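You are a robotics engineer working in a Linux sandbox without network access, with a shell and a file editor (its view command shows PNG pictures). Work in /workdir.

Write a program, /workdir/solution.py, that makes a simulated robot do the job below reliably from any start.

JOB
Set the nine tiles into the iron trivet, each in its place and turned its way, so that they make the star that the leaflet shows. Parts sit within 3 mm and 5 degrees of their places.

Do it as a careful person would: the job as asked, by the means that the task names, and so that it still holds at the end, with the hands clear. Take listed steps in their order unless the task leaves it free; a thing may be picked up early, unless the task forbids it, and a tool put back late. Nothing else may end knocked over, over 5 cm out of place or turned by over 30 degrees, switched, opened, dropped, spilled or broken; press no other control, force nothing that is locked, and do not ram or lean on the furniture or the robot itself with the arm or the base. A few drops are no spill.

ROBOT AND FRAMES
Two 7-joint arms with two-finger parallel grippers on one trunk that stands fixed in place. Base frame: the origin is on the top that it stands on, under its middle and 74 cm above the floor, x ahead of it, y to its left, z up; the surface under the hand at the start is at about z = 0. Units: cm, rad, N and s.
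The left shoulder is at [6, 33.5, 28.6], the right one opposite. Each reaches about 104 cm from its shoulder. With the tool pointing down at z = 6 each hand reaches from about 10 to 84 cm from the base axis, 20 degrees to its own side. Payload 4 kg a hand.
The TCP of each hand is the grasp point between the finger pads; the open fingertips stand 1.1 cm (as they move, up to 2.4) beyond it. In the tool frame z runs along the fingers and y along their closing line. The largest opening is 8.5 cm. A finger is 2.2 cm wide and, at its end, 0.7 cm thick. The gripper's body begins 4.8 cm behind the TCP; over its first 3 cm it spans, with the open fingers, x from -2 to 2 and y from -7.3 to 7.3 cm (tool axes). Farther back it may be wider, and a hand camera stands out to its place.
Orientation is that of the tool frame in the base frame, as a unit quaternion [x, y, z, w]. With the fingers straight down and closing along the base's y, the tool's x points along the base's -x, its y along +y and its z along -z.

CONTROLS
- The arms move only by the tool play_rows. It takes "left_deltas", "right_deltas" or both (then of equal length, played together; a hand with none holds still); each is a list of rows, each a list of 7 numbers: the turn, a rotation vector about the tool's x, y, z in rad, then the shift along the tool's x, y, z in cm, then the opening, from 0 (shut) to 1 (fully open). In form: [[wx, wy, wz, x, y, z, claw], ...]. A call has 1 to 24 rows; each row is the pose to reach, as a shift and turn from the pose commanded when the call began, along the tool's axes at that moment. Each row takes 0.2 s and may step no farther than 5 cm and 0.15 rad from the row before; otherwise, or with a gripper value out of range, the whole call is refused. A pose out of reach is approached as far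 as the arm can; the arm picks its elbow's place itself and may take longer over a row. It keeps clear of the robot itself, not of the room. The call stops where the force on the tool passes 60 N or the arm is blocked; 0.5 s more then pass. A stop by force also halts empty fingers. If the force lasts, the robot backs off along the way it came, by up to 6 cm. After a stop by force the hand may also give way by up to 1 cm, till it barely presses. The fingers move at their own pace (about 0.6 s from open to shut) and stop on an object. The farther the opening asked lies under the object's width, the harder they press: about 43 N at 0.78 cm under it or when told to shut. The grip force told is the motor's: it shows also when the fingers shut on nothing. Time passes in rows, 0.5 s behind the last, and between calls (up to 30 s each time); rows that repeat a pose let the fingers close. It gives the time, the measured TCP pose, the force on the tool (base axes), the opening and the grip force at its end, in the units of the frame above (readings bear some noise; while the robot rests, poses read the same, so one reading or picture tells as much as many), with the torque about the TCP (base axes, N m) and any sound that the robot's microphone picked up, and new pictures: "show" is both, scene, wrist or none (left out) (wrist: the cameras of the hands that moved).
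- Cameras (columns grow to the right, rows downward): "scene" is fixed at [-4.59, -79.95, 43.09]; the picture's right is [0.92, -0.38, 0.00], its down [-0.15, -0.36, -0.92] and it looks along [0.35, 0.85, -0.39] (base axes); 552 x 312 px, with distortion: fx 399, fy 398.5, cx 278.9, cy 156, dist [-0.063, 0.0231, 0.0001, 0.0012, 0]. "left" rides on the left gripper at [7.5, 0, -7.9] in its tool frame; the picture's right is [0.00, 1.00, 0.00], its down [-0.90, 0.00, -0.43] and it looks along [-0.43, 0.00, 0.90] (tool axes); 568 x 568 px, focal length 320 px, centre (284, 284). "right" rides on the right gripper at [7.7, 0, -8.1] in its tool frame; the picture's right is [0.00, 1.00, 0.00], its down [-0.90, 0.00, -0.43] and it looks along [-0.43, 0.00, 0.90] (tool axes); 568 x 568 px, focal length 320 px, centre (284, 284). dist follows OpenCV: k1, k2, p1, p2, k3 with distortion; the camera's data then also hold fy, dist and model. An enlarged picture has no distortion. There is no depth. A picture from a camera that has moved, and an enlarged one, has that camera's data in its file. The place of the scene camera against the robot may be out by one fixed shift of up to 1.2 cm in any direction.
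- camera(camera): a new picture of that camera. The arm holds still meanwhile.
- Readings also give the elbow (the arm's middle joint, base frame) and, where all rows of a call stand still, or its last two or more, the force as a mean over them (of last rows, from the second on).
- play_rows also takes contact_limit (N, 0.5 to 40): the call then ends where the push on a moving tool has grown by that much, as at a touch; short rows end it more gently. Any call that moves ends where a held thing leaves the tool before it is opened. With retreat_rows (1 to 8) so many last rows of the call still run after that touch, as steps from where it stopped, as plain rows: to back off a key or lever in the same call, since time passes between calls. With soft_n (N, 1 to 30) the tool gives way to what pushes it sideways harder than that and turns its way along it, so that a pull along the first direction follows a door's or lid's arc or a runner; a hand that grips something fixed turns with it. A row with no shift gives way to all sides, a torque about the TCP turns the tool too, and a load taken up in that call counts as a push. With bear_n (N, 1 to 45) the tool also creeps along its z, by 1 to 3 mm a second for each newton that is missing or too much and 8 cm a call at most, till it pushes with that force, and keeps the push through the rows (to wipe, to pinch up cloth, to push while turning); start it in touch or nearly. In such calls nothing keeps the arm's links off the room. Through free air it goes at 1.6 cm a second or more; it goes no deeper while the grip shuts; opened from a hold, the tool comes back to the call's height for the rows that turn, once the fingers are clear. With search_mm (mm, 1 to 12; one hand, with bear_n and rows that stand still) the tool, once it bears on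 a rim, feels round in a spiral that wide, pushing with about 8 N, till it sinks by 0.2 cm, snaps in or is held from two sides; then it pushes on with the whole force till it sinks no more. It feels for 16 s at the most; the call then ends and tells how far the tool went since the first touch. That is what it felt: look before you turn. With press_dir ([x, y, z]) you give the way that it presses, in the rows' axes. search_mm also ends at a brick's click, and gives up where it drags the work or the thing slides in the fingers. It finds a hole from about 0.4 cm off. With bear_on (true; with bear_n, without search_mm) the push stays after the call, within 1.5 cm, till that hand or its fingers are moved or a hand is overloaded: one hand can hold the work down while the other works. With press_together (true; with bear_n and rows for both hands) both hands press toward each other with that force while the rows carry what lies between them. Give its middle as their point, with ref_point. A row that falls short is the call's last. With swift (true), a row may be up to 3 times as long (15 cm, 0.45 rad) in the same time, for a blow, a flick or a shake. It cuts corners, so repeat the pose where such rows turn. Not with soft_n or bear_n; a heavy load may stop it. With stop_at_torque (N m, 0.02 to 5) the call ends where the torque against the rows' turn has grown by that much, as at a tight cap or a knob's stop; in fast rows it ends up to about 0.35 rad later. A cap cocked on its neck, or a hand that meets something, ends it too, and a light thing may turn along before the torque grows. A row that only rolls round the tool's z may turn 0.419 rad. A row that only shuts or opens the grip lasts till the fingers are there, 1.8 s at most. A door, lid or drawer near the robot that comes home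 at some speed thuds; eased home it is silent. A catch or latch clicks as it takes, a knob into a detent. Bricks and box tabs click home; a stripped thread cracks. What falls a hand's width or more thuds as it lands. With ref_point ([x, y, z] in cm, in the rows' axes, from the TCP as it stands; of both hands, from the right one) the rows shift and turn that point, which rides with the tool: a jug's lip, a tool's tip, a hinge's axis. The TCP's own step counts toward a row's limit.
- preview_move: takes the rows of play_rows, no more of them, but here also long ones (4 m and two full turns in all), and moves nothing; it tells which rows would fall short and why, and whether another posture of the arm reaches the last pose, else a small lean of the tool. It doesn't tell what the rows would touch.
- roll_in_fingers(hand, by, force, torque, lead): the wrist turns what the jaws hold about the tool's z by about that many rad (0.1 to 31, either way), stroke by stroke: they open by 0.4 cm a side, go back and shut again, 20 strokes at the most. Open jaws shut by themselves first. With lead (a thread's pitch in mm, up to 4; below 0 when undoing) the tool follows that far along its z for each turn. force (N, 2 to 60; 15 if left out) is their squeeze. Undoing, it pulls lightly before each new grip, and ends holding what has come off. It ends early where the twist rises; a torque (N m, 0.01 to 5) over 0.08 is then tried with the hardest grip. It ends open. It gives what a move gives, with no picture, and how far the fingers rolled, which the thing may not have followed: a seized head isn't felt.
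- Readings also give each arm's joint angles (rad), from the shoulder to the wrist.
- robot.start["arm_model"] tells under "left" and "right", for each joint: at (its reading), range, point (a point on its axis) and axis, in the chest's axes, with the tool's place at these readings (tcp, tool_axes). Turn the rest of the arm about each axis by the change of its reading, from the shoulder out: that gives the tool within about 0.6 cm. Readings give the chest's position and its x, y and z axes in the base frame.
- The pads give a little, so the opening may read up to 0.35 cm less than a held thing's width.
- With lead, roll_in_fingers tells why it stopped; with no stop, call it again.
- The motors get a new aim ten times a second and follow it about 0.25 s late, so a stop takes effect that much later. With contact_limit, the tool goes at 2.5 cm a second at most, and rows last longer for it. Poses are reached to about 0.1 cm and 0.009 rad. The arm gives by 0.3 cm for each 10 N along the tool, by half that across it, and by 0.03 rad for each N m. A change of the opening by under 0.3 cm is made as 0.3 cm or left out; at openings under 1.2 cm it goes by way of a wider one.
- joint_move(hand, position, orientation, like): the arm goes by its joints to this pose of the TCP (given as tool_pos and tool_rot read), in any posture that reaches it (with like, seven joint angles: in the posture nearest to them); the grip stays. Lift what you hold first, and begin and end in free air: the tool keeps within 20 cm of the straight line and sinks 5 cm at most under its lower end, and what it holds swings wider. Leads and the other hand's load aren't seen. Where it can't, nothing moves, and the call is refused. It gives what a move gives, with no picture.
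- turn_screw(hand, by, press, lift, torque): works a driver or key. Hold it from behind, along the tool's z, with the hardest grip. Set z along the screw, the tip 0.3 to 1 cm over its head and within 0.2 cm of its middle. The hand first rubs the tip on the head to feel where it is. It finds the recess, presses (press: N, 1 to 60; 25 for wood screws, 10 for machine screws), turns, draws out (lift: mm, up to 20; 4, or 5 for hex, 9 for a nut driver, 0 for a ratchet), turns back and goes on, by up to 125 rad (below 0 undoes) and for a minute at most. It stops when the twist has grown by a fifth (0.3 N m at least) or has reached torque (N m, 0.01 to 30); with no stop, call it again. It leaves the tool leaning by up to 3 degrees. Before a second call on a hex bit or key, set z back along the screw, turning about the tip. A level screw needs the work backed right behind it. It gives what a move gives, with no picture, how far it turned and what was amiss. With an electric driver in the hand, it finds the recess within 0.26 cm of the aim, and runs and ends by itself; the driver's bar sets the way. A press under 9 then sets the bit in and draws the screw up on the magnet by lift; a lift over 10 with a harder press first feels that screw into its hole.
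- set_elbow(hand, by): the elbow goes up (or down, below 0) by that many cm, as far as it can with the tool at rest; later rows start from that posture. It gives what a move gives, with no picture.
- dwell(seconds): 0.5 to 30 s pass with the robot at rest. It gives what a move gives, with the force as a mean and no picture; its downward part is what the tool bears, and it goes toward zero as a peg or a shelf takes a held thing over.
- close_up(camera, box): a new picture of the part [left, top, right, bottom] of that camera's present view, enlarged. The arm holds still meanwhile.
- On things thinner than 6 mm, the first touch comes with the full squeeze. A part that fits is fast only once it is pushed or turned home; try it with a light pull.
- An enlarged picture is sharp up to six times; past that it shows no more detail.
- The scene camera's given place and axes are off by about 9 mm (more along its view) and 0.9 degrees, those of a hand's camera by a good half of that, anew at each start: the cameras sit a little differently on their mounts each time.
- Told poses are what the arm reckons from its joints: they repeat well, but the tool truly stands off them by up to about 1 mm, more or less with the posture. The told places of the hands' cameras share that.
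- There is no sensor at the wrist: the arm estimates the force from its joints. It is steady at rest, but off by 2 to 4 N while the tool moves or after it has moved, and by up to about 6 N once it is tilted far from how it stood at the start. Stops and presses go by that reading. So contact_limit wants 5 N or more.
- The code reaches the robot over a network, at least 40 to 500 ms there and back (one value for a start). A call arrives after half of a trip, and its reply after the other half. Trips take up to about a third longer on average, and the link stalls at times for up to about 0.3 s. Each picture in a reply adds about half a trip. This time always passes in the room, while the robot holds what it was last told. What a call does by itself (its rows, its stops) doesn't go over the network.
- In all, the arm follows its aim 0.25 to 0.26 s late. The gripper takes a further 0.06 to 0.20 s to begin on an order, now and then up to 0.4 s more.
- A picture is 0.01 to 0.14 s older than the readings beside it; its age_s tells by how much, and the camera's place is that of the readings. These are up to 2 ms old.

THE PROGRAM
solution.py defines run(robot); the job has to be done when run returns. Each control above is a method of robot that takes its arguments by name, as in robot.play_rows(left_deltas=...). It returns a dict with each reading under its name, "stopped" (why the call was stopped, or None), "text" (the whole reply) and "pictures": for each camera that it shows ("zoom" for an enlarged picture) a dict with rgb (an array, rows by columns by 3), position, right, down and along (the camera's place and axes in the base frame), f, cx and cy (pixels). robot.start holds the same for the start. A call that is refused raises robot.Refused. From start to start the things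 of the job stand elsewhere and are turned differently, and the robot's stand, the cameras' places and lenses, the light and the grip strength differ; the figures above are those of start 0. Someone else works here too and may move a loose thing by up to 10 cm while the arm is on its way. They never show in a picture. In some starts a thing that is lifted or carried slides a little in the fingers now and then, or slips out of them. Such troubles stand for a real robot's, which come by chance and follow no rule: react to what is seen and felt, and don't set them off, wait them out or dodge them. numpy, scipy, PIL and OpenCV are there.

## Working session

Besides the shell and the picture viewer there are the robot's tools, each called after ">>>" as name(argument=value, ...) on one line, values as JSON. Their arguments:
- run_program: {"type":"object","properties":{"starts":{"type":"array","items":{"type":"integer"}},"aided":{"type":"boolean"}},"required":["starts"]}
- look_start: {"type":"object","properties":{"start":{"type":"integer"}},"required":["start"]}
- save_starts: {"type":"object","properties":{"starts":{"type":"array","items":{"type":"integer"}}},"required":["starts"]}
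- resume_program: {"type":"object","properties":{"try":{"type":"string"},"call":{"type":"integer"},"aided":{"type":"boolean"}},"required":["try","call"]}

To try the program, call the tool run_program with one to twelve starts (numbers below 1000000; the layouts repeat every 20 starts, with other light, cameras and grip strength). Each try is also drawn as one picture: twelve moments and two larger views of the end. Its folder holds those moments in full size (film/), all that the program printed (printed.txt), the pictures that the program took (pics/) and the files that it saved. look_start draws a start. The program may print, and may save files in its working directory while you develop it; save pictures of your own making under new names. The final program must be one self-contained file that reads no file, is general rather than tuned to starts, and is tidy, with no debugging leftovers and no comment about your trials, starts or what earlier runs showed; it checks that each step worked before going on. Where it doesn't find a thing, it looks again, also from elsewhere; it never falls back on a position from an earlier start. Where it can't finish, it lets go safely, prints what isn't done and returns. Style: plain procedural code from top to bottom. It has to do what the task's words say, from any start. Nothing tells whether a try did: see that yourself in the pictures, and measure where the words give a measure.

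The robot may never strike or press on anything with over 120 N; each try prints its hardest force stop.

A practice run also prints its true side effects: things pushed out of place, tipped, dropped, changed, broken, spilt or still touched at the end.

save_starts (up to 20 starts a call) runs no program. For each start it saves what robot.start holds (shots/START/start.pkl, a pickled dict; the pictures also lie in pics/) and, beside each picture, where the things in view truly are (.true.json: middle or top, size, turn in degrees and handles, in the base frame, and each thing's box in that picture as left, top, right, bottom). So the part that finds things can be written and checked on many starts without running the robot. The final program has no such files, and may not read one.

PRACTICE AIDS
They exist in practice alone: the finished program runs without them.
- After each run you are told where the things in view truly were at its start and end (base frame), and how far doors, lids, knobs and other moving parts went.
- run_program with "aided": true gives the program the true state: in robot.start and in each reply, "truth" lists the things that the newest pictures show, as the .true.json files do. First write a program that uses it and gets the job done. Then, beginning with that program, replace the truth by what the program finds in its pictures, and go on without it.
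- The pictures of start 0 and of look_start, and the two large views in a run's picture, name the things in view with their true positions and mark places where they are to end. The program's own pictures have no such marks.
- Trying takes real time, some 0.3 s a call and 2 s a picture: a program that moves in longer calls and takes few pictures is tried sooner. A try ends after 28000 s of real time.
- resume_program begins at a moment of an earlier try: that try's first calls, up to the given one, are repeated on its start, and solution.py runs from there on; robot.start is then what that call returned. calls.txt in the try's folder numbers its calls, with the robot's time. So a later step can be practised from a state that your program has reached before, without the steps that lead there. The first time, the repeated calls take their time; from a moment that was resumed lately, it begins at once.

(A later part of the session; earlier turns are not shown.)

>>> run_program(starts=[0,10], aided=true)

```text
start 0: the program ran to its end; ended at 236 s after 148 calls; force stops 0; side effects: none; picture: runs/009_start0/film.png
truly, at the start (base frame, cm): iron trivet middle [26.5, 0.0, 0.9], turned -90.0 degrees; centre tile middle [29.0, -20.4, 1.6], turned -87.0 degrees; star point tile middle [22.0, 29.6, 1.6], turned 4.0 degrees; corner tile middle [28.8, 22.5, 1.6], turned -106.0 degrees; star point tile middle [32.6, 15.1, 1.5], turned 12.0 degrees; corner tile middle [26.9, -36.3, 1.2], turned -170.0 degrees; star point tile middle [20.2, -20.4, 1.6], turned -88.0 degrees; corner tile middle [36.7, 26.2, 1.6], turned 153.0 degrees; star point tile middle [36.7, -28.8, 1.6], turned 103.0 degrees; corner tile middle [39.3, -18.0, 1.6], turned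 -86.0 degrees; star trivet leaflet middle [54.0, 0.0, 13.3], turned -90.0 degrees; left tile board middle [27.0, 25.0, 0.4], turned -90.0 degrees; right tile board middle [29.0, -25.0, 0.4], turned -90.0 degrees
truly, at the end (base frame, cm): iron trivet middle [26.5, 0.0, 0.9], turned -90.0 degrees; centre tile middle [26.5, 0.0, 1.9], turned -90.0 degrees; star point tile middle [19.9, 0.0, 1.9], turned 90.0 degrees; corner tile middle [20.0, 6.6, 1.9], turned -90.0 degrees; star point tile middle [33.1, 0.0, 1.9], turned -90.0 degrees; corner tile middle [33.1, 6.6, 1.9], turned -180.0 degrees; star point tile middle [26.5, -6.7, 1.9], turned 180.0 degrees; corner tile middle [20.0, -6.5, 1.9], turned 0.0 degrees; star point tile middle [26.5, 6.6, 1.9], turned 0.0 degrees; corner tile middle [33.1, -6.6, 1.9], turned 90.0 degrees; right tile board middle [29.0, -25.0, 0.4], turned -90.0 degrees; left tile board middle [27.0, 25.0, 0.4], turned -90.0 degrees
  ] 0
STEP (1, 1)
PLAN blue [ 26.9  -36.43   1.94] tilt 10 right side 3 lean 0.1 6.6 cost 0.9 cpu 0.1
  view 22 right ['close_in', 'set_tile'] t 140.5
  play pick_up right guarded [ 26.95 -36.86   3.23] err [ 0.01  0.01 -0.  ] F [2.0, 1.3, 1.6] w 6.6 elb 48.48 q7 0.813 t 143.3  
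  view 23 right ['line_up', 'put_in'] t 150.3
   held: off [-0.11 -0.09 -0.13] tilt 0
  play put_in right guarded [33.2   6.48  4.34] err [ 0.01 -0.03  0.39] F [0.1, -3.5, 6.8] w 4.79 elb 52.3 q7 -0.225 t 152.9  
  view 24 right ['line_up', 'put_in'] t 154.7
   held: off [ 0.01 -0.04 -0.09] tilt 0
  play put_in right guarded [33.17  6.42  3.93] err [ 0.03  0.03 -0.02] F [2.2, 0.1, 1.8] w 4.79 elb 52.31 q7 -0.227 t 157.4  
  view 25 right ['put_in', 'set_tile'] t 159.9
   seat (1, 1) [0.05 0.  ] 0
STEP (1, -1)
PLAN blue [ 39.3  -18.     2.35] tilt 0 right side 1 lean 0.1 6.6 cost 1.2 cpu 0.2
  view 26 right ['close_in', 'set_tile'] t 164.2
  play pick_up right guarded [ 39.06 -18.02   3.67] err [-0.03 -0.01 -0.03] F [0.7, -0.1, 0.1] w 6.6 elb 62.2 q7 -1.342 t 166.9  
  view 27 right ['line_up', 'put_in'] t 176.8
   held: off [0.11 0.01 0.  ] tilt 0
  play put_in right guarded [33.45 -6.62  3.91] err [ 0.03 -0.01 -0.04] F [0.2, -0.1, 0.3] w 4.79 elb 45.09 q7 1.335 t 179.6  
  view 28 right ['put_in', 'set_tile'] t 181.9
   seat (1, -1) [0.05 0.  ] 0
STEP (-1, 1)
PLAN blue [28.8  22.5   2.35] tilt 0 left side 1 lean 0 6.6 cost 0.7 cpu 0.1
  view 29 left ['close_in', 'set_tile'] t 195.1
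  play pick_up left guarded [28.81 22.54  3.55] err [ 0.01  0.04 -0.05] F [-1.1, -3.4, 1.2] w 6.63 elb 65.49 q7 0.14 t 197.8  
  view 30 left ['line_up', 'put_in'] t 203.2
   held: off [-0.09  0.03 -0.01] tilt 0
  play put_in left guarded [20.01  6.64  3.87] err [0.02 0.01 0.02] F [-0.4, -1.4, 2.7] w 4.79 elb 64.91 q7 -0.709 t 205.9  
  view 31 left ['put_in', 'set_tile'] t 208.3
   seat (-1, 1) [0.11 0.  ] 0
STEP (-1, -1)
PLAN blue [36.7  26.2   2.35] tilt 0 left side 3 lean 0 6.6 cost 0.3 cpu 0.1
  view 32 left ['close_in', 'set_tile'] t 211.7
  play pick_up left guarded [36.7  26.16  3.6 ] err [ 0.   -0.04  0.  ] F [-0.7, -0.7, 0.9] w 6.6 elb 63.72 q7 -0.625 t 214.6  
  view 33 left ['line_up', 'put_in'] t 224.1
   held: off [ 0.16  0.1  -0.01] tilt 0
  play put_in left guarded [19.99 -6.46  3.89] err [-0.01 -0.02  0.04] F [-0.9, -0.3, 0.7] w 4.79 elb 61.81 q7 0.26 t 226.8  
  view 34 left ['put_in', 'set_tile'] t 229.2
   seat (-1, -1) [0.15 0.  ] 0
All nine tiles sit in the trivet.
cpu 3.078014013

start 10: the program ran to its end; ended at 250 s after 154 calls; force stops 0; side effects: none; picture: runs/009_start10/film.png
truly, at the start (base frame, cm): iron trivet middle [37.1, -18.4, 0.9], turned -45.0 degrees; centre tile middle [52.6, -32.8, 1.6], turned -42.0 degrees; star point tile middle [12.3, -2.4, 1.6], turned 49.0 degrees; corner tile middle [21.6, -8.7, 1.6], turned 72.0 degrees; star point tile middle [32.3, -0.6, 1.5], turned -77.0 degrees; corner tile middle [57.8, -46.2, 1.6], turned -1.0 degrees; star point tile middle [67.6, -31.1, 1.6], turned 36.0 degrees; corner tile middle [21.1, 10.9, 1.4], turned -6.0 degrees; star point tile middle [65.9, -40.6, 1.4], turned 49.0 degrees; corner tile middle [57.6, -22.7, 1.6], turned -127.0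 degrees; star trivet leaflet middle [55.8, -0.7, 13.3], turned -45.0 degrees; right tile board middle [55.9, -36.0, 0.4], turned -45.0 degrees
truly, at the end (base frame, cm): iron trivet middle [37.1, -18.4, 0.9], turned -45.0 degrees; centre tile middle [37.1, -18.4, 1.9], turned -45.0 degrees; star point tile middle [32.5, -13.7, 1.9], turned 45.0 degrees; corner tile middle [46.4, -18.4, 1.9], turned 135.0 degrees; star point tile middle [41.8, -13.7, 1.9], turned -45.0 degrees; corner tile middle [27.7, -18.3, 1.9], turned -45.0 degrees; star point tile middle [41.7, -23.1, 1.9], turned -135.0 degrees; corner tile middle [37.1, -9.1, 1.9], turned -135.0 degrees; star point tile middle [32.5, -23.0, 1.9], turned 135.0 degrees; corner tile middle [37.1, -27.8, 1.9], turned 45.0 degrees; right tile board middle [55.9, -36.0, 0.4], turned -45.0 degrees
arded [21.37 11.21  3.34] err [-0.02  0.02 -0.02] F [0.0, -1.3, 2.4] w 6.62 elb 54.37 q7 1.527 t 169.6  
  view 25 right ['line_up', 'put_in'] t 177.6
   held: off [-0.12 -0.11 -0.04] tilt 0
  play put_in right guarded [37.32 -9.06  3.85] err [ 0.06 -0.01  0.  ] F [2.1, -0.5, 2.6] w 4.81 elb 62.7 q7 0.213 t 180.2  
  view 26 right ['put_in', 'set_tile'] t 182.5
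   seat (1, 1) [0.06 0.  ] 0
STEP (1, -1)
PLAN blue [21.6  -8.7   2.35] tilt 0 right side 0 lean 0 6.6 cost 0.3 cpu 0.1
  view 27 right ['close_in', 'set_tile'] t 185.1
  play pick_up right guarded [21.61 -8.69  3.63] err [0.01 0.01 0.03] F [-0.5, -0.8, 2.9] w 6.62 elb 65.01 q7 0.188 t 187.6  
  view 28 right ['line_up', 'put_in'] t 193.7
   held: off [ 0.23 -0.05  0.08] tilt 0
  PLAYFAIL put_in right guarded [ 46.65 -18.48   4.51] err [0.01 0.05 0.66] F [-1.8, -2.4, 1.9] w 4.81 elb 60.97 q7 1.679 t 196.4 stopped in row 4 (right hand): the force on the tool changed by as much as was asked; the commanded pose now lies on the row's line, as far along as t 
  view 29 right ['line_up', 'put_in'] t 198.2
   held: off [0.13 0.01 0.01] tilt 0
  play put_in right guarded [ 46.52 -18.52   3.94] err [ 0.01 -0.02  0.09] F [-0.1, -4.1, 4.9] w 4.81 elb 60.7 q7 1.658 t 200.7  
  view 30 right ['put_in', 'set_tile'] t 203.2
   seat (1, -1) [0.06 0.  ] 0
STEP (-1, 1)
PLAN blue [ 57.8  -46.2    2.35] tilt 0 right side 1 lean 0 6.6 cost 0.3 cpu 0.1
  view 31 right ['close_in', 'set_tile'] t 206.6
  play pick_up right guarded [ 57.84 -46.1    3.58] err [ 0.04  0.   -0.02] F [0.4, -1.8, 2.0] w 6.62 elb 56.41 q7 1.667 t 209.1  
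  view 32 right ['line_up', 'put_in'] t 215.6
   held: off [-0.22 -0.    0.02] tilt 0
  play put_in right guarded [ 27.95 -18.23   3.89] err [0.03 0.02 0.04] F [0.5, -1.9, 4.9] w 4.81 elb 65.6 q7 0.244 t 218.2  
  view 33 right ['put_in', 'set_tile'] t 220.9
   seat (-1, 1) [0.13 0.  ] 0
STEP (-1, -1)
PLAN blue [ 57.6  -22.7    2.35] tilt 0 right side 0 lean 0 6.6 cost 0.9 cpu 0.0
  view 34 right ['close_in', 'set_tile'] t 228.2
  play pick_up right guarded [ 57.57 -22.73   3.51] err [-0.03 -0.03 -0.09] F [0.0, -0.8, 1.4] w 6.62 elb 52.9 q7 -1.817 t 230.8  
  view 35 right ['line_up', 'put_in'] t 240.5
   held: off [-0.09 -0.08  0.01] tilt 0
  play put_in right guarded [ 37.15 -27.79   3.87] err [-0.07 -0.06  0.02] F [-1.7, -3.5, 2.2] w 4.81 elb 64.62 q7 0.656 t 243.2  
  view 36 right ['put_in', 'set_tile'] t 245.5
   seat (-1, -1) [0.08 0.  ] 0
All nine tiles sit in the trivet.
cpu 2.845449153
```

```bash
cd /workdir && ls -la . dev runs | head -100 && cat dev/p1_head.py
```

```text
.:
total 68
drwxr-xr-x  8 agent agent  4096 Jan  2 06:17 .
drwxr-xr-x 22 root  root   4096 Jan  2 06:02 ..
drwxr-xr-x  2 agent agent  4096 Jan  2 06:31 dev
drwxr-xr-x  2 agent agent  4096 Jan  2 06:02 pics
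drwxr-xr-x 12 agent agent  4096 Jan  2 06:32 runs
drwxr-xr-x 22 agent agent  4096 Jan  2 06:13 shots
-rw-r--r--  1 agent agent 34363 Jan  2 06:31 solution.py
drwxr-xr-x  3 agent agent  4096 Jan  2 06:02 start0
drwxr-xr-x  2 agent agent  4096 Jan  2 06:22 tmp

dev:
total 72
drwxr-xr-x 2 agent agent  4096 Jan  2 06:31 .
drwxr-xr-x 8 agent agent  4096 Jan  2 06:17 ..
-rw-r--r-- 1 agent agent  1861 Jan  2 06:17 base0.py
-rw-r--r-- 1 agent agent  1344 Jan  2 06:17 exp1.py
-rw-r--r-- 1 agent agent  2268 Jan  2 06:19 exp2.py
-rw-r--r-- 1 agent agent  1698 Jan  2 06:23 exp3.py
-rw-r--r-- 1 agent agent  3216 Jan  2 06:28 exp4.py
-rw-r--r-- 1 agent agent  3156 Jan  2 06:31 hooks.py
-rw-r--r-- 1 agent agent  4005 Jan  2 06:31 p1_head.py
-rw-r--r-- 1 agent agent  7651 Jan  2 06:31 p3_motion.py
-rw-r--r-- 1 agent agent 17741 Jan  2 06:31 p4_task.py
-rw-r--r-- 1 agent agent   560 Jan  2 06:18 sheet.py
-rw-r--r-- 1 agent agent  1810 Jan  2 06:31 stub_vision.py

runs:
total 48
drwxr-xr-x 12 agent agent 4096 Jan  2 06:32 .
drwxr-xr-x  8 agent agent 4096 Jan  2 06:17 ..
drwxr-xr-x  3 agent agent 4096 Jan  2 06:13 002_start1
drwxr-xr-x  3 agent agent 4096 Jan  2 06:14 003_start10
drwxr-xr-x  4 agent agent 4096 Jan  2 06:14 004_start12
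drwxr-xr-x  4 agent agent 4096 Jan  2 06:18 005_start12
drwxr-xr-x  4 agent agent 4096 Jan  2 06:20 006_start12
drwxr-xr-x  4 agent agent 4096 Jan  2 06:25 007_start12
drwxr-xr-x  4 agent agent 4096 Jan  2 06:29 008_start0
drwxr-xr-x  4 agent agent 4096 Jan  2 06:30 008_start10
drwxr-xr-x  4 agent agent 4096 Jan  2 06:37 009_start0
drwxr-xr-x  4 agent agent 4096 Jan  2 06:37 009_start10
"""Sets the nine tiles into the iron trivet so that they make the star on the leaflet.

Units are cm and rad, and poses are 4 x 4 matrices. A tile's frame lies in the middle of its
top face, with the coloured corner toward +x +y. The trivet's frame lies on the table under
its middle, the leaflet's under the middle of its lower edge with x pointing behind the sheet.
"""
import itertools

import cv2
import numpy as np
from scipy.spatial.transform import Rotation

# The things of the job.
TILE, TILE_THICK = 4.8, 1.5
TILE_COUNT = {"yellow": 1, "red": 4, "blue": 4}
TRIVET, RIM, FLOOR = 20.9, 1.7, 1.1
POCKET, CHAMFER, SPACING = 4.9, 0.15, 6.6
BOARD = 0.8
LEAFLET_WIDTH, LEAFLET_HEIGHT, LEAFLET_DEPTH, LEAFLET_LEAN = 42.0, 26.5, 19.3, np.radians(30)

# The pockets (away from the reader, to the reader's left) in the order of the leaflet's steps.
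STEPS = [(0, 0), (1, 0), (0, 1), (0, -1), (-1, 0), (1, 1), (1, -1), (-1, 1), (-1, -1)]

# The hands.
SIDES = {"left": 1, "right": -1}
FULL_OPENING = 8.5
WIDE, NARROW, RELEASE, SQUEEZE = 6.6, 5.7, 5.45, 3.8
FINGER_HALF, FINGER_THICK = 1.1, 0.75
TIP = 2.1       # how far the fingertips stand beyond the TCP while they hold a tile
BITE = 0.85     # how far the fingertips reach down a tile's sides
WRIST = 31.0    # from the TCP back to the wrist joint
NEAR, FAR = 25.2, 71.5    # the usable distances from shoulder to wrist
TOUCH = 12.0    # the push, in N, at which a guarded move ends
LOOK, HOVER, CROSS = 3.4, 1.8, 8.0    # heights over a tile, over its seat, and of the TCP on its way
HAND_BALLS = np.array([    # x, y, z and radius of balls that cover a hand, in the tool frame
    [0, 3.7, 0.8, 1.5], [0, -3.7, 0.8, 1.5], [0, 4.6, -2.5, 2.3], [0, -4.6, -2.5, 2.3],
    [0, 5.0, -5.8, 2.6], [0, -5.0, -5.8, 2.6], [8.0, 0, -8.6, 2.4], [-4.2, 0, -9.0, 2.6],
    [0, 0, -10.5, 4.5], [0, 0, -17, 4.8], [0, 0, -24, 4.8], [0, 0, -31, 6.0], [0, 0, 2.0, 2.9]])

UP = np.array([0.0, 0.0, 1.0])
DOWNWARD = np.diag([-1.0, 1.0, -1.0, 1.0])
SQUARE = np.array([[1, 1], [-1, 1], [-1, -1], [1, -1]], float)


# ---------------------------------------------------------------- geometry

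def pose(turn=(0, 0, 0), place=(0, 0, 0)):
    result = np.eye(4)
    result[:3, :3] = cv2.Rodrigues(np.array(turn, float))[0]
    result[:3, 3] = place
    return result


def shifted(frame, by):
    return pose(place=by) @ frame


def apply(frame, points):
    return np.asarray(points, float) @ frame[:3, :3].T + frame[:3, 3]


def inverse(frame):
    return np.linalg.inv(frame)


def turn_of(frame):
    return Rotation.from_matrix(frame[:3, :3]).as_rotvec()


def yaw_of(frame):
    return np.arctan2(frame[1, 0] - frame[0, 1], frame[0, 0] + frame[1, 1])


def tilt_of(frame):
    return np.arccos(min(1.0, frame[2, 2]))


def wrap(angle, period=2 * np.pi):
    return (angle + period / 2) % period - period / 2


def apart(first, second):
    """The distance and the angle between two poses."""
    between = inverse(first) @ second
    return np.linalg.norm(between[:3, 3]), np.linalg.norm(turn_of(between))


def box_corners(low, high):
    return np.array(list(itertools.product(*zip(low, high))), float)


def box_distance(frame, low, high, points):
    """The distance of points from a box, negative inside it."""
    local = apply(inverse(frame), points)
    beyond = np.maximum(np.array(low) - local, local - np.array(high))
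    return np.linalg.norm(np.maximum(beyond, 0), axis=-1) + np.minimum(beyond.max(-1), 0)


def tool_pose(stance):
    """The tool pose for a stance: x, y, z, lean about x, lean about y, heading of the camera."""
    return pose((*stance[3:5], 0), stance[:3]) @ pose((0, 0, stance[5])) @ DOWNWARD


def stance_of(tool):
    upright = tool @ DOWNWARD
    lean = np.cross(UP, upright[:3, 2]) / np.sinc(tilt_of(upright) / np.pi)
    return np.array([*tool[:3, 3], *lean[:2], yaw_of(upright)])


TILE_BOX = ((-TILE / 2, -TILE / 2, -TILE_THICK), (TILE / 2, TILE / 2, 0))
TRIVET_BOX = ((-TRIVET / 2, -TRIVET / 2, 0), (TRIVET / 2, TRIVET / 2, RIM))
```

```bash
cd /workdir && cat dev/p3_motion.py dev/stub_vision.py dev/hooks.py
```

```text
# ---------------------------------------------------------------- arm model and routes

def shoulder(job, hand):
    return np.array(job["arms"][hand]["point"][1]) + job["reading"]["chest position"]


def arm_at(job, hand, joints):
    """The tool pose at these joint angles, with a point on each joint's axis and the axes."""
    arm = job["arms"][hand]
    frame = pose(place=job["reading"]["chest position"])
    points, axes = [], []
    for point, axis, turn in zip(arm["point"], arm["axis"], joints - np.array(arm["at"])):
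        points.append(apply(frame, point))
        axes.append(frame[:3, :3] @ axis)
        link = pose(np.array(axis) * turn)
        link[:3, 3] = point - link[:3, :3] @ point
        frame = frame @ link
    tool = pose(place=arm["tcp"])
    tool[:3, :3] = np.transpose(arm["tool_axes"])
    return frame @ tool, np.array(points), np.array(axes)


def joints_after(job, hand, joints, path):
    """The joint angles after following a path, or None where a joint comes near its end."""
    low, high = np.transpose(job["arms"][hand]["range"])
    spare = np.array([0.15, 0.15, 0.15, 0.0, 0.15, 0.1, 0.2])
    low, high = np.minimum(low + spare, joints - 0.03), np.maximum(high - spare, joints + 0.03)
    for aim in [*path, path[-1]]:
        tool, points, axes = arm_at(job, hand, joints)
        jacobian = np.vstack([np.cross(axes, tool[:3, 3] - points).T / 100, axes.T])
        error = np.r_[(aim[:3, 3] - tool[:3, 3]) / 100, turn_of(aim @ inverse(tool))]
        joints = joints + jacobian.T @ np.linalg.solve(
            jacobian @ jacobian.T + 1e-4 * np.eye(6), error)
        if np.any(joints < low) or np.any(joints > high):
            return None
    return joints


def stretch(job, hand, tool):
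    return np.linalg.norm(apply(tool, (0, 0, -WRIST)) - shoulder(job, hand))


def room(job, hand, path):
    """The least gap, along a path, between the hand and the leaflet or the rest of the robot."""
    balls = np.array([apply(tool, HAND_BALLS[:, :3]) for tool in path])
    posts = [(0.0, 0.0)] + [shoulder(job, either)[:2] for either in SIDES]
    gaps = [np.linalg.norm(balls[..., :2] - post, axis=-1) - 5.5 for post in posts]
    other = next(either for either in SIDES if either != hand)
    for ball, radius in zip(apply(job["aim"][other], HAND_BALLS[:, :3]), HAND_BALLS[:, 3]):
        gaps.append(np.linalg.norm(balls - ball, axis=-1) - radius - 2)
    if job["leaflet"] is not None:
        x, y, z = np.moveaxis(apply(inverse(job["leaflet"]), balls), -1, 0)
        face = z * np.sin(LEAFLET_LEAN) - x * np.cos(LEAFLET_LEAN)
        gaps.append(np.max([face, abs(y) - LEAFLET_WIDTH / 2, z - LEAFLET_HEIGHT,
                            x - LEAFLET_DEPTH], axis=0))
    return (np.min(gaps, axis=0) - HAND_BALLS[:, 3]).min()


def glide(stances, step=3.5):
    """Tool poses, one for each row, along straight lines between stances."""
    path = []
    for start, end in zip(stances, stances[1:]):
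        change = end - start
        count = int(np.ceil(max(np.linalg.norm(change[:3]) / step,
                                np.linalg.norm(change[3:]) / 0.12, 1)))
        path += [tool_pose(start + change * row / count) for row in range(1, count + 1)]
    return path


def kept_in_reach(job, hand, tool):
    """The pose pushed outward as far as the folded elbow needs."""
    wrist = apply(tool, (0, 0, -WRIST)) - shoulder(job, hand)
    out = np.linalg.norm(wrist[:2])
    missing = np.sqrt(max(NEAR ** 2 - wrist[2] ** 2, 0)) - out
    return shifted(tool, (*wrist[:2] / out * max(missing, 0), 0))


def route(job, hand, joints, start, goal, height):
    """A free path that crosses at the given height or above, and the joint angles at its end."""
    first, last = stance_of(start), stance_of(goal)
    gap = min(1.5, room(job, hand, [start, goal]) - 0.2)
    short = wrap(last[5] - first[5])
    back = -job["leaflet"][:3, 0] if job["leaflet"] is not None else np.zeros(3)
    for turn in sorted((short, short - 2 * np.pi, short + 2 * np.pi), key=abs):
        last[5] = first[5] + turn
        for rise, away, share in itertools.product((0, 8, 26), (0, 8, 16), (0.5, 0, 1)):
            lifted, above = first.copy(), last.copy()
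            lifted[2], above[2] = max(first[2], height + rise), max(last[2], height + rise)
            middle = (lifted + above) / 2 + np.r_[back * away, 0, 0, 0]
            middle[5] = first[5] + turn * share
            path = [kept_in_reach(job, hand, tool)
                    for tool in glide([first, lifted, middle, above, last])]
            if room(job, hand, path) >= gap and max(stretch(job, hand, t) for t in path) < FAR + 1:
                end = joints_after(job, hand, joints, path)
                if end is not None:
                    return path, end
                break
    return None, None


# ---------------------------------------------------------------- moving

def tool_now(job, hand):
    tool = pose(place=job["reading"][hand + "_tool_pos"])
    tool[:3, :3] = Rotation.from_quat(job["reading"][hand + "_tool_rot"]).as_matrix()
    return tool


def joints_now(job, hand):
    return np.array(job["reading"][hand + "_joint angles"])


def play(job, hand, path, guarded=False):
    """Plays tool poses as rows, at the hand's present opening. True if the hand got there."""
    rows = []
    for before, tool in zip([job["aim"][hand], *path], path):
        distance, angle = apart(before, tool)
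        count = int(max(distance / 4.8, angle / 0.145)) + 1
        between = inverse(before) @ tool
        rows += [before @ pose(turn_of(between) * row / count, between[:3, 3] * row / count)
                 for row in range(1, count + 1)]
    while rows:
        now, rows = rows[:24], rows[24:]
        steps = [inverse(job["aim"][hand]) @ tool for tool in now]
        claw = job["opening"][hand] / FULL_OPENING
        order = {hand + "_deltas": [[*map(float, [*turn_of(s), *s[:3, 3]]), claw] for s in steps]}
        if guarded:
            order["contact_limit"] = TOUCH
        reply = job["robot"].play_rows(**order)
        job["reading"].update(reply)
        tool = tool_now(job, hand)
        distance, angle = apart(now[-1], tool)
        if reply["stopped"] or distance > 0.8 or angle > 0.06:
            job["aim"][hand] = tool
            return False
        # The readings scatter about the commanded pose, so they only nudge the estimate of it.
        off = inverse(now[-1]) @ tool
        job["aim"][hand] = now[-1] @ pose(turn_of(off) * 0.25, off[:3, 3] * 0.25)
    return True


def move_straight(job, hand, goals, step=2.0, guarded=False):
    stances = [stance_of(tool) for tool in [job["aim"][hand], *goals]]
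    for before, stance in zip(stances, stances[1:]):
        stance[5] = before[5] + wrap(stance[5] - before[5])
    return play(job, hand, glide(stances, step), guarded)


def set_opening(job, hand, opening):
    job["opening"][hand] = opening
    play(job, hand, [job["aim"][hand]] * 2)


def travel(job, hand, goal, height=9.0):
    """Takes the hand to a pose through free air. True if it got there."""
    path, _ = route(job, hand, joints_now(job, hand), job["aim"][hand], goal, height)
    return path is not None and play(job, hand, path)


def parking_pose(job, hand):
    bearing = SIDES[hand] * 0.9
    place = shoulder(job, hand)[:2] + 36 * np.array([np.cos(bearing), np.sin(bearing)])
    return tool_pose([*place, 24, 0, 0, bearing + np.pi])


def park(job, hand):
    if apart(job["aim"][hand], parking_pose(job, hand))[0] > 3:
        travel(job, hand, parking_pose(job, hand), 16)


def make_way(job, hand):
    park(job, next(other for other in SIDES if other != hand))


def make_view(job,hand,picture):
    told=np.eye(4); told[:3]=np.transpose([picture[k] for k in ('right','down','along','position')])
    return dict(hand=hand,told=told,eye=told,tool=tool_now(job,hand),truth=job['reading']['truth'])
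def remounted(job,view): return view
def find_trivet(view):
    for t in view['truth']:
        if t['name']=='iron trivet': return pose((0,0,np.radians(t['yaw'])),(*t['centre'][:2],0))
def track_trivet(job,view,held): return find_trivet(view)
def find_leaflet(view):
    star={(0,0):('yellow',0.)}
    for k in range(4):
        R=pose((0,0,k*np.pi/2))
        star[tuple(int(round(v)) for v in apply(R,(1,0,0))[:2])]=('red',(k+1)*np.pi/2)
        star[tuple(int(round(v)) for v in apply(R,(1,1,0))[:2])]=('blue',k*np.pi/2)
    for lf in view['truth']:
        if 'leaflet' in lf['name']: return pose((0,0,np.radians(lf['yaw']+90)),(*lf['centre'][:2],0))@pose(place=(-9.65,0,0)),star
    return None,None
def fit_mount(views,trivet): return np.eye(4),trivet
def find_tiles(job,view):
    out=[]
    for t in true_tiles(view['truth']):
        c=apply(inverse(view['eye']),t['pose'][:3,3]); u=c[:2]/c[2]
        if c[2]>0 and abs(u[0])<.8 and -.8<u[1]<.3: out.append((t['colour'],t['pose']))
    return out
def fit_held_tile(view,colour,held):
    nominal=view['tool']@held
    t=min(true_tiles(view['truth']),key=lambda t:apart(t['pose'],nominal)[0])
    T=nominal.copy(); T[:3,3]=t['centre']+T[:3,2]*.75
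    print('   held: off',np.round((inverse(view['tool'])@T-held)[:3,3],2),'tilt',t['tilt'])
    return inverse(view['tool'])@T
def is_seated(job,view,step):
    S=seat(job,step)
    t=min(true_tiles(view['truth']),key=lambda t:apart(t['pose'],S)[0])
    print('   seat',step,np.round(apart(t['pose'],S),2),t['tilt'])
    return apart(t['pose'],S)[0]<.25 and t['tilt']<2


# ================= development hooks =================
import pickle as _pickle, sys as _sys, time as _time, traceback as _tb
np.set_printoptions(precision=2,suppress=True,linewidth=200)
_LOG=[]; _BOARDS={}
def true_tiles(truth):
    out=[]
    _BOARDS.update({t['name']:t for t in truth if 'board' in t['name']})
    for t in truth:
        if not t['name'].endswith(' tile'): continue
        c=np.array(t['centre']); T=pose((0,0,np.radians(t['yaw']+180)))
        if t['tilt']>3 and _BOARDS and c[2]<1.75:
            b=min(_BOARDS.values(),key=lambda b:np.linalg.norm(c-b['centre'])); B=pose((0,0,np.radians(b['yaw'])),b['centre'])
            l=apply(inverse(B),c)[:2]; k=np.argmax(abs(l)-np.array(b['size'][:2])/2); d=B[:3,k]*np.sign(l[k])
            T=pose(np.cross(UP,d)*np.radians(t['tilt']))@T
        T[:3,3]=c+T[:3,2]*.75
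        out.append(dict(colour={'ce':'yellow','st':'red','co':'blue'}[t['name'][:2]],pose=T,centre=c,tilt=t['tilt']))
    return out
_make_view=make_view
def make_view(job,hand,picture):
    import copy
    names=[]; f=_sys._getframe(1)
    while f and len(names)<5: names.append(f.f_code.co_name); f=f.f_back
    names=[n for n in names if n not in ('take_view','_w')]
    p=dict(picture); p['rgb']=cv2.imencode('.png',p['rgb'])[1]
    st={k:copy.deepcopy(v) for k,v in job.items() if k not in ('robot','reading','arms')}
    st['reading']={k:v for k,v in job['reading'].items() if k not in ('pictures','text','arm_model')}
    _LOG.append(dict(tag=names,hand=hand,pic=p,truth=job['reading'].get('truth'),job=st,plan=copy.deepcopy(_PLAN.get('plan')),step=_PLAN.get('step')))
    print('  view',len(_LOG)-1,hand,names[:2],'t',job['reading']['t'])
    return _make_view(job,hand,picture)
_PLAN={}
_choose=choose_plan
def choose_plan(job,tiles,goal,*a,**k):
    t0=_time.process_time(); p=_choose(job,tiles,goal,*a,**k); _PLAN['plan']=p
    if p: print('PLAN',p['tile']['colour'],p['tile']['pose'][:3,3],'tilt %.0f'%np.degrees(tilt_of(p['tile']['pose'])),p['hand'],'side',p['side'],'lean',p['lean'],p['opening'],'cost %.1f'%p['cost'],'cpu %.1f'%(_time.process_time()-t0))
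    else: print('PLAN none')
    return p
_set_tile=set_tile
def set_tile(job,step):
    _PLAN['step']=step; print('STEP',step); return _set_tile(job,step)
_play=play
def play(job,hand,path,guarded=False):
    ok=_play(job,hand,path,guarded); r=job['reading']
    if not ok or guarded: print('  play' if ok else '  PLAYFAIL',_sys._getframe(2).f_code.co_name,hand,'guarded' if guarded else '',tool_now(job,hand)[:3,3],'err',(tool_now(job,hand)-path[-1])[:3,3],'F',r[hand+'_wrist_force'],'w',r[hand+'_gripper_width'],'elb',r[hand+'_elbow'][2],'q7',r[hand+'_joint angles'][6],'t',r['t'],(r['stopped'] or '')[:150], '' if ok or r['stopped'] else r['text'][-300:])
    return ok
_travel=travel
def travel(job,hand,goal,*a):
    ok=_travel(job,hand,goal,*a)
    if not ok: print('  TRAVELFAIL',hand,_sys._getframe(1).f_code.co_name,stance_of(job['aim'][hand]),stance_of(goal),joints_now(job,hand))
    return ok
_run=run
def run(robot):
    try: _run(robot)
    finally:
        _pickle.dump(_LOG,open('log.pkl','wb')); print('cpu',_time.process_time())
```

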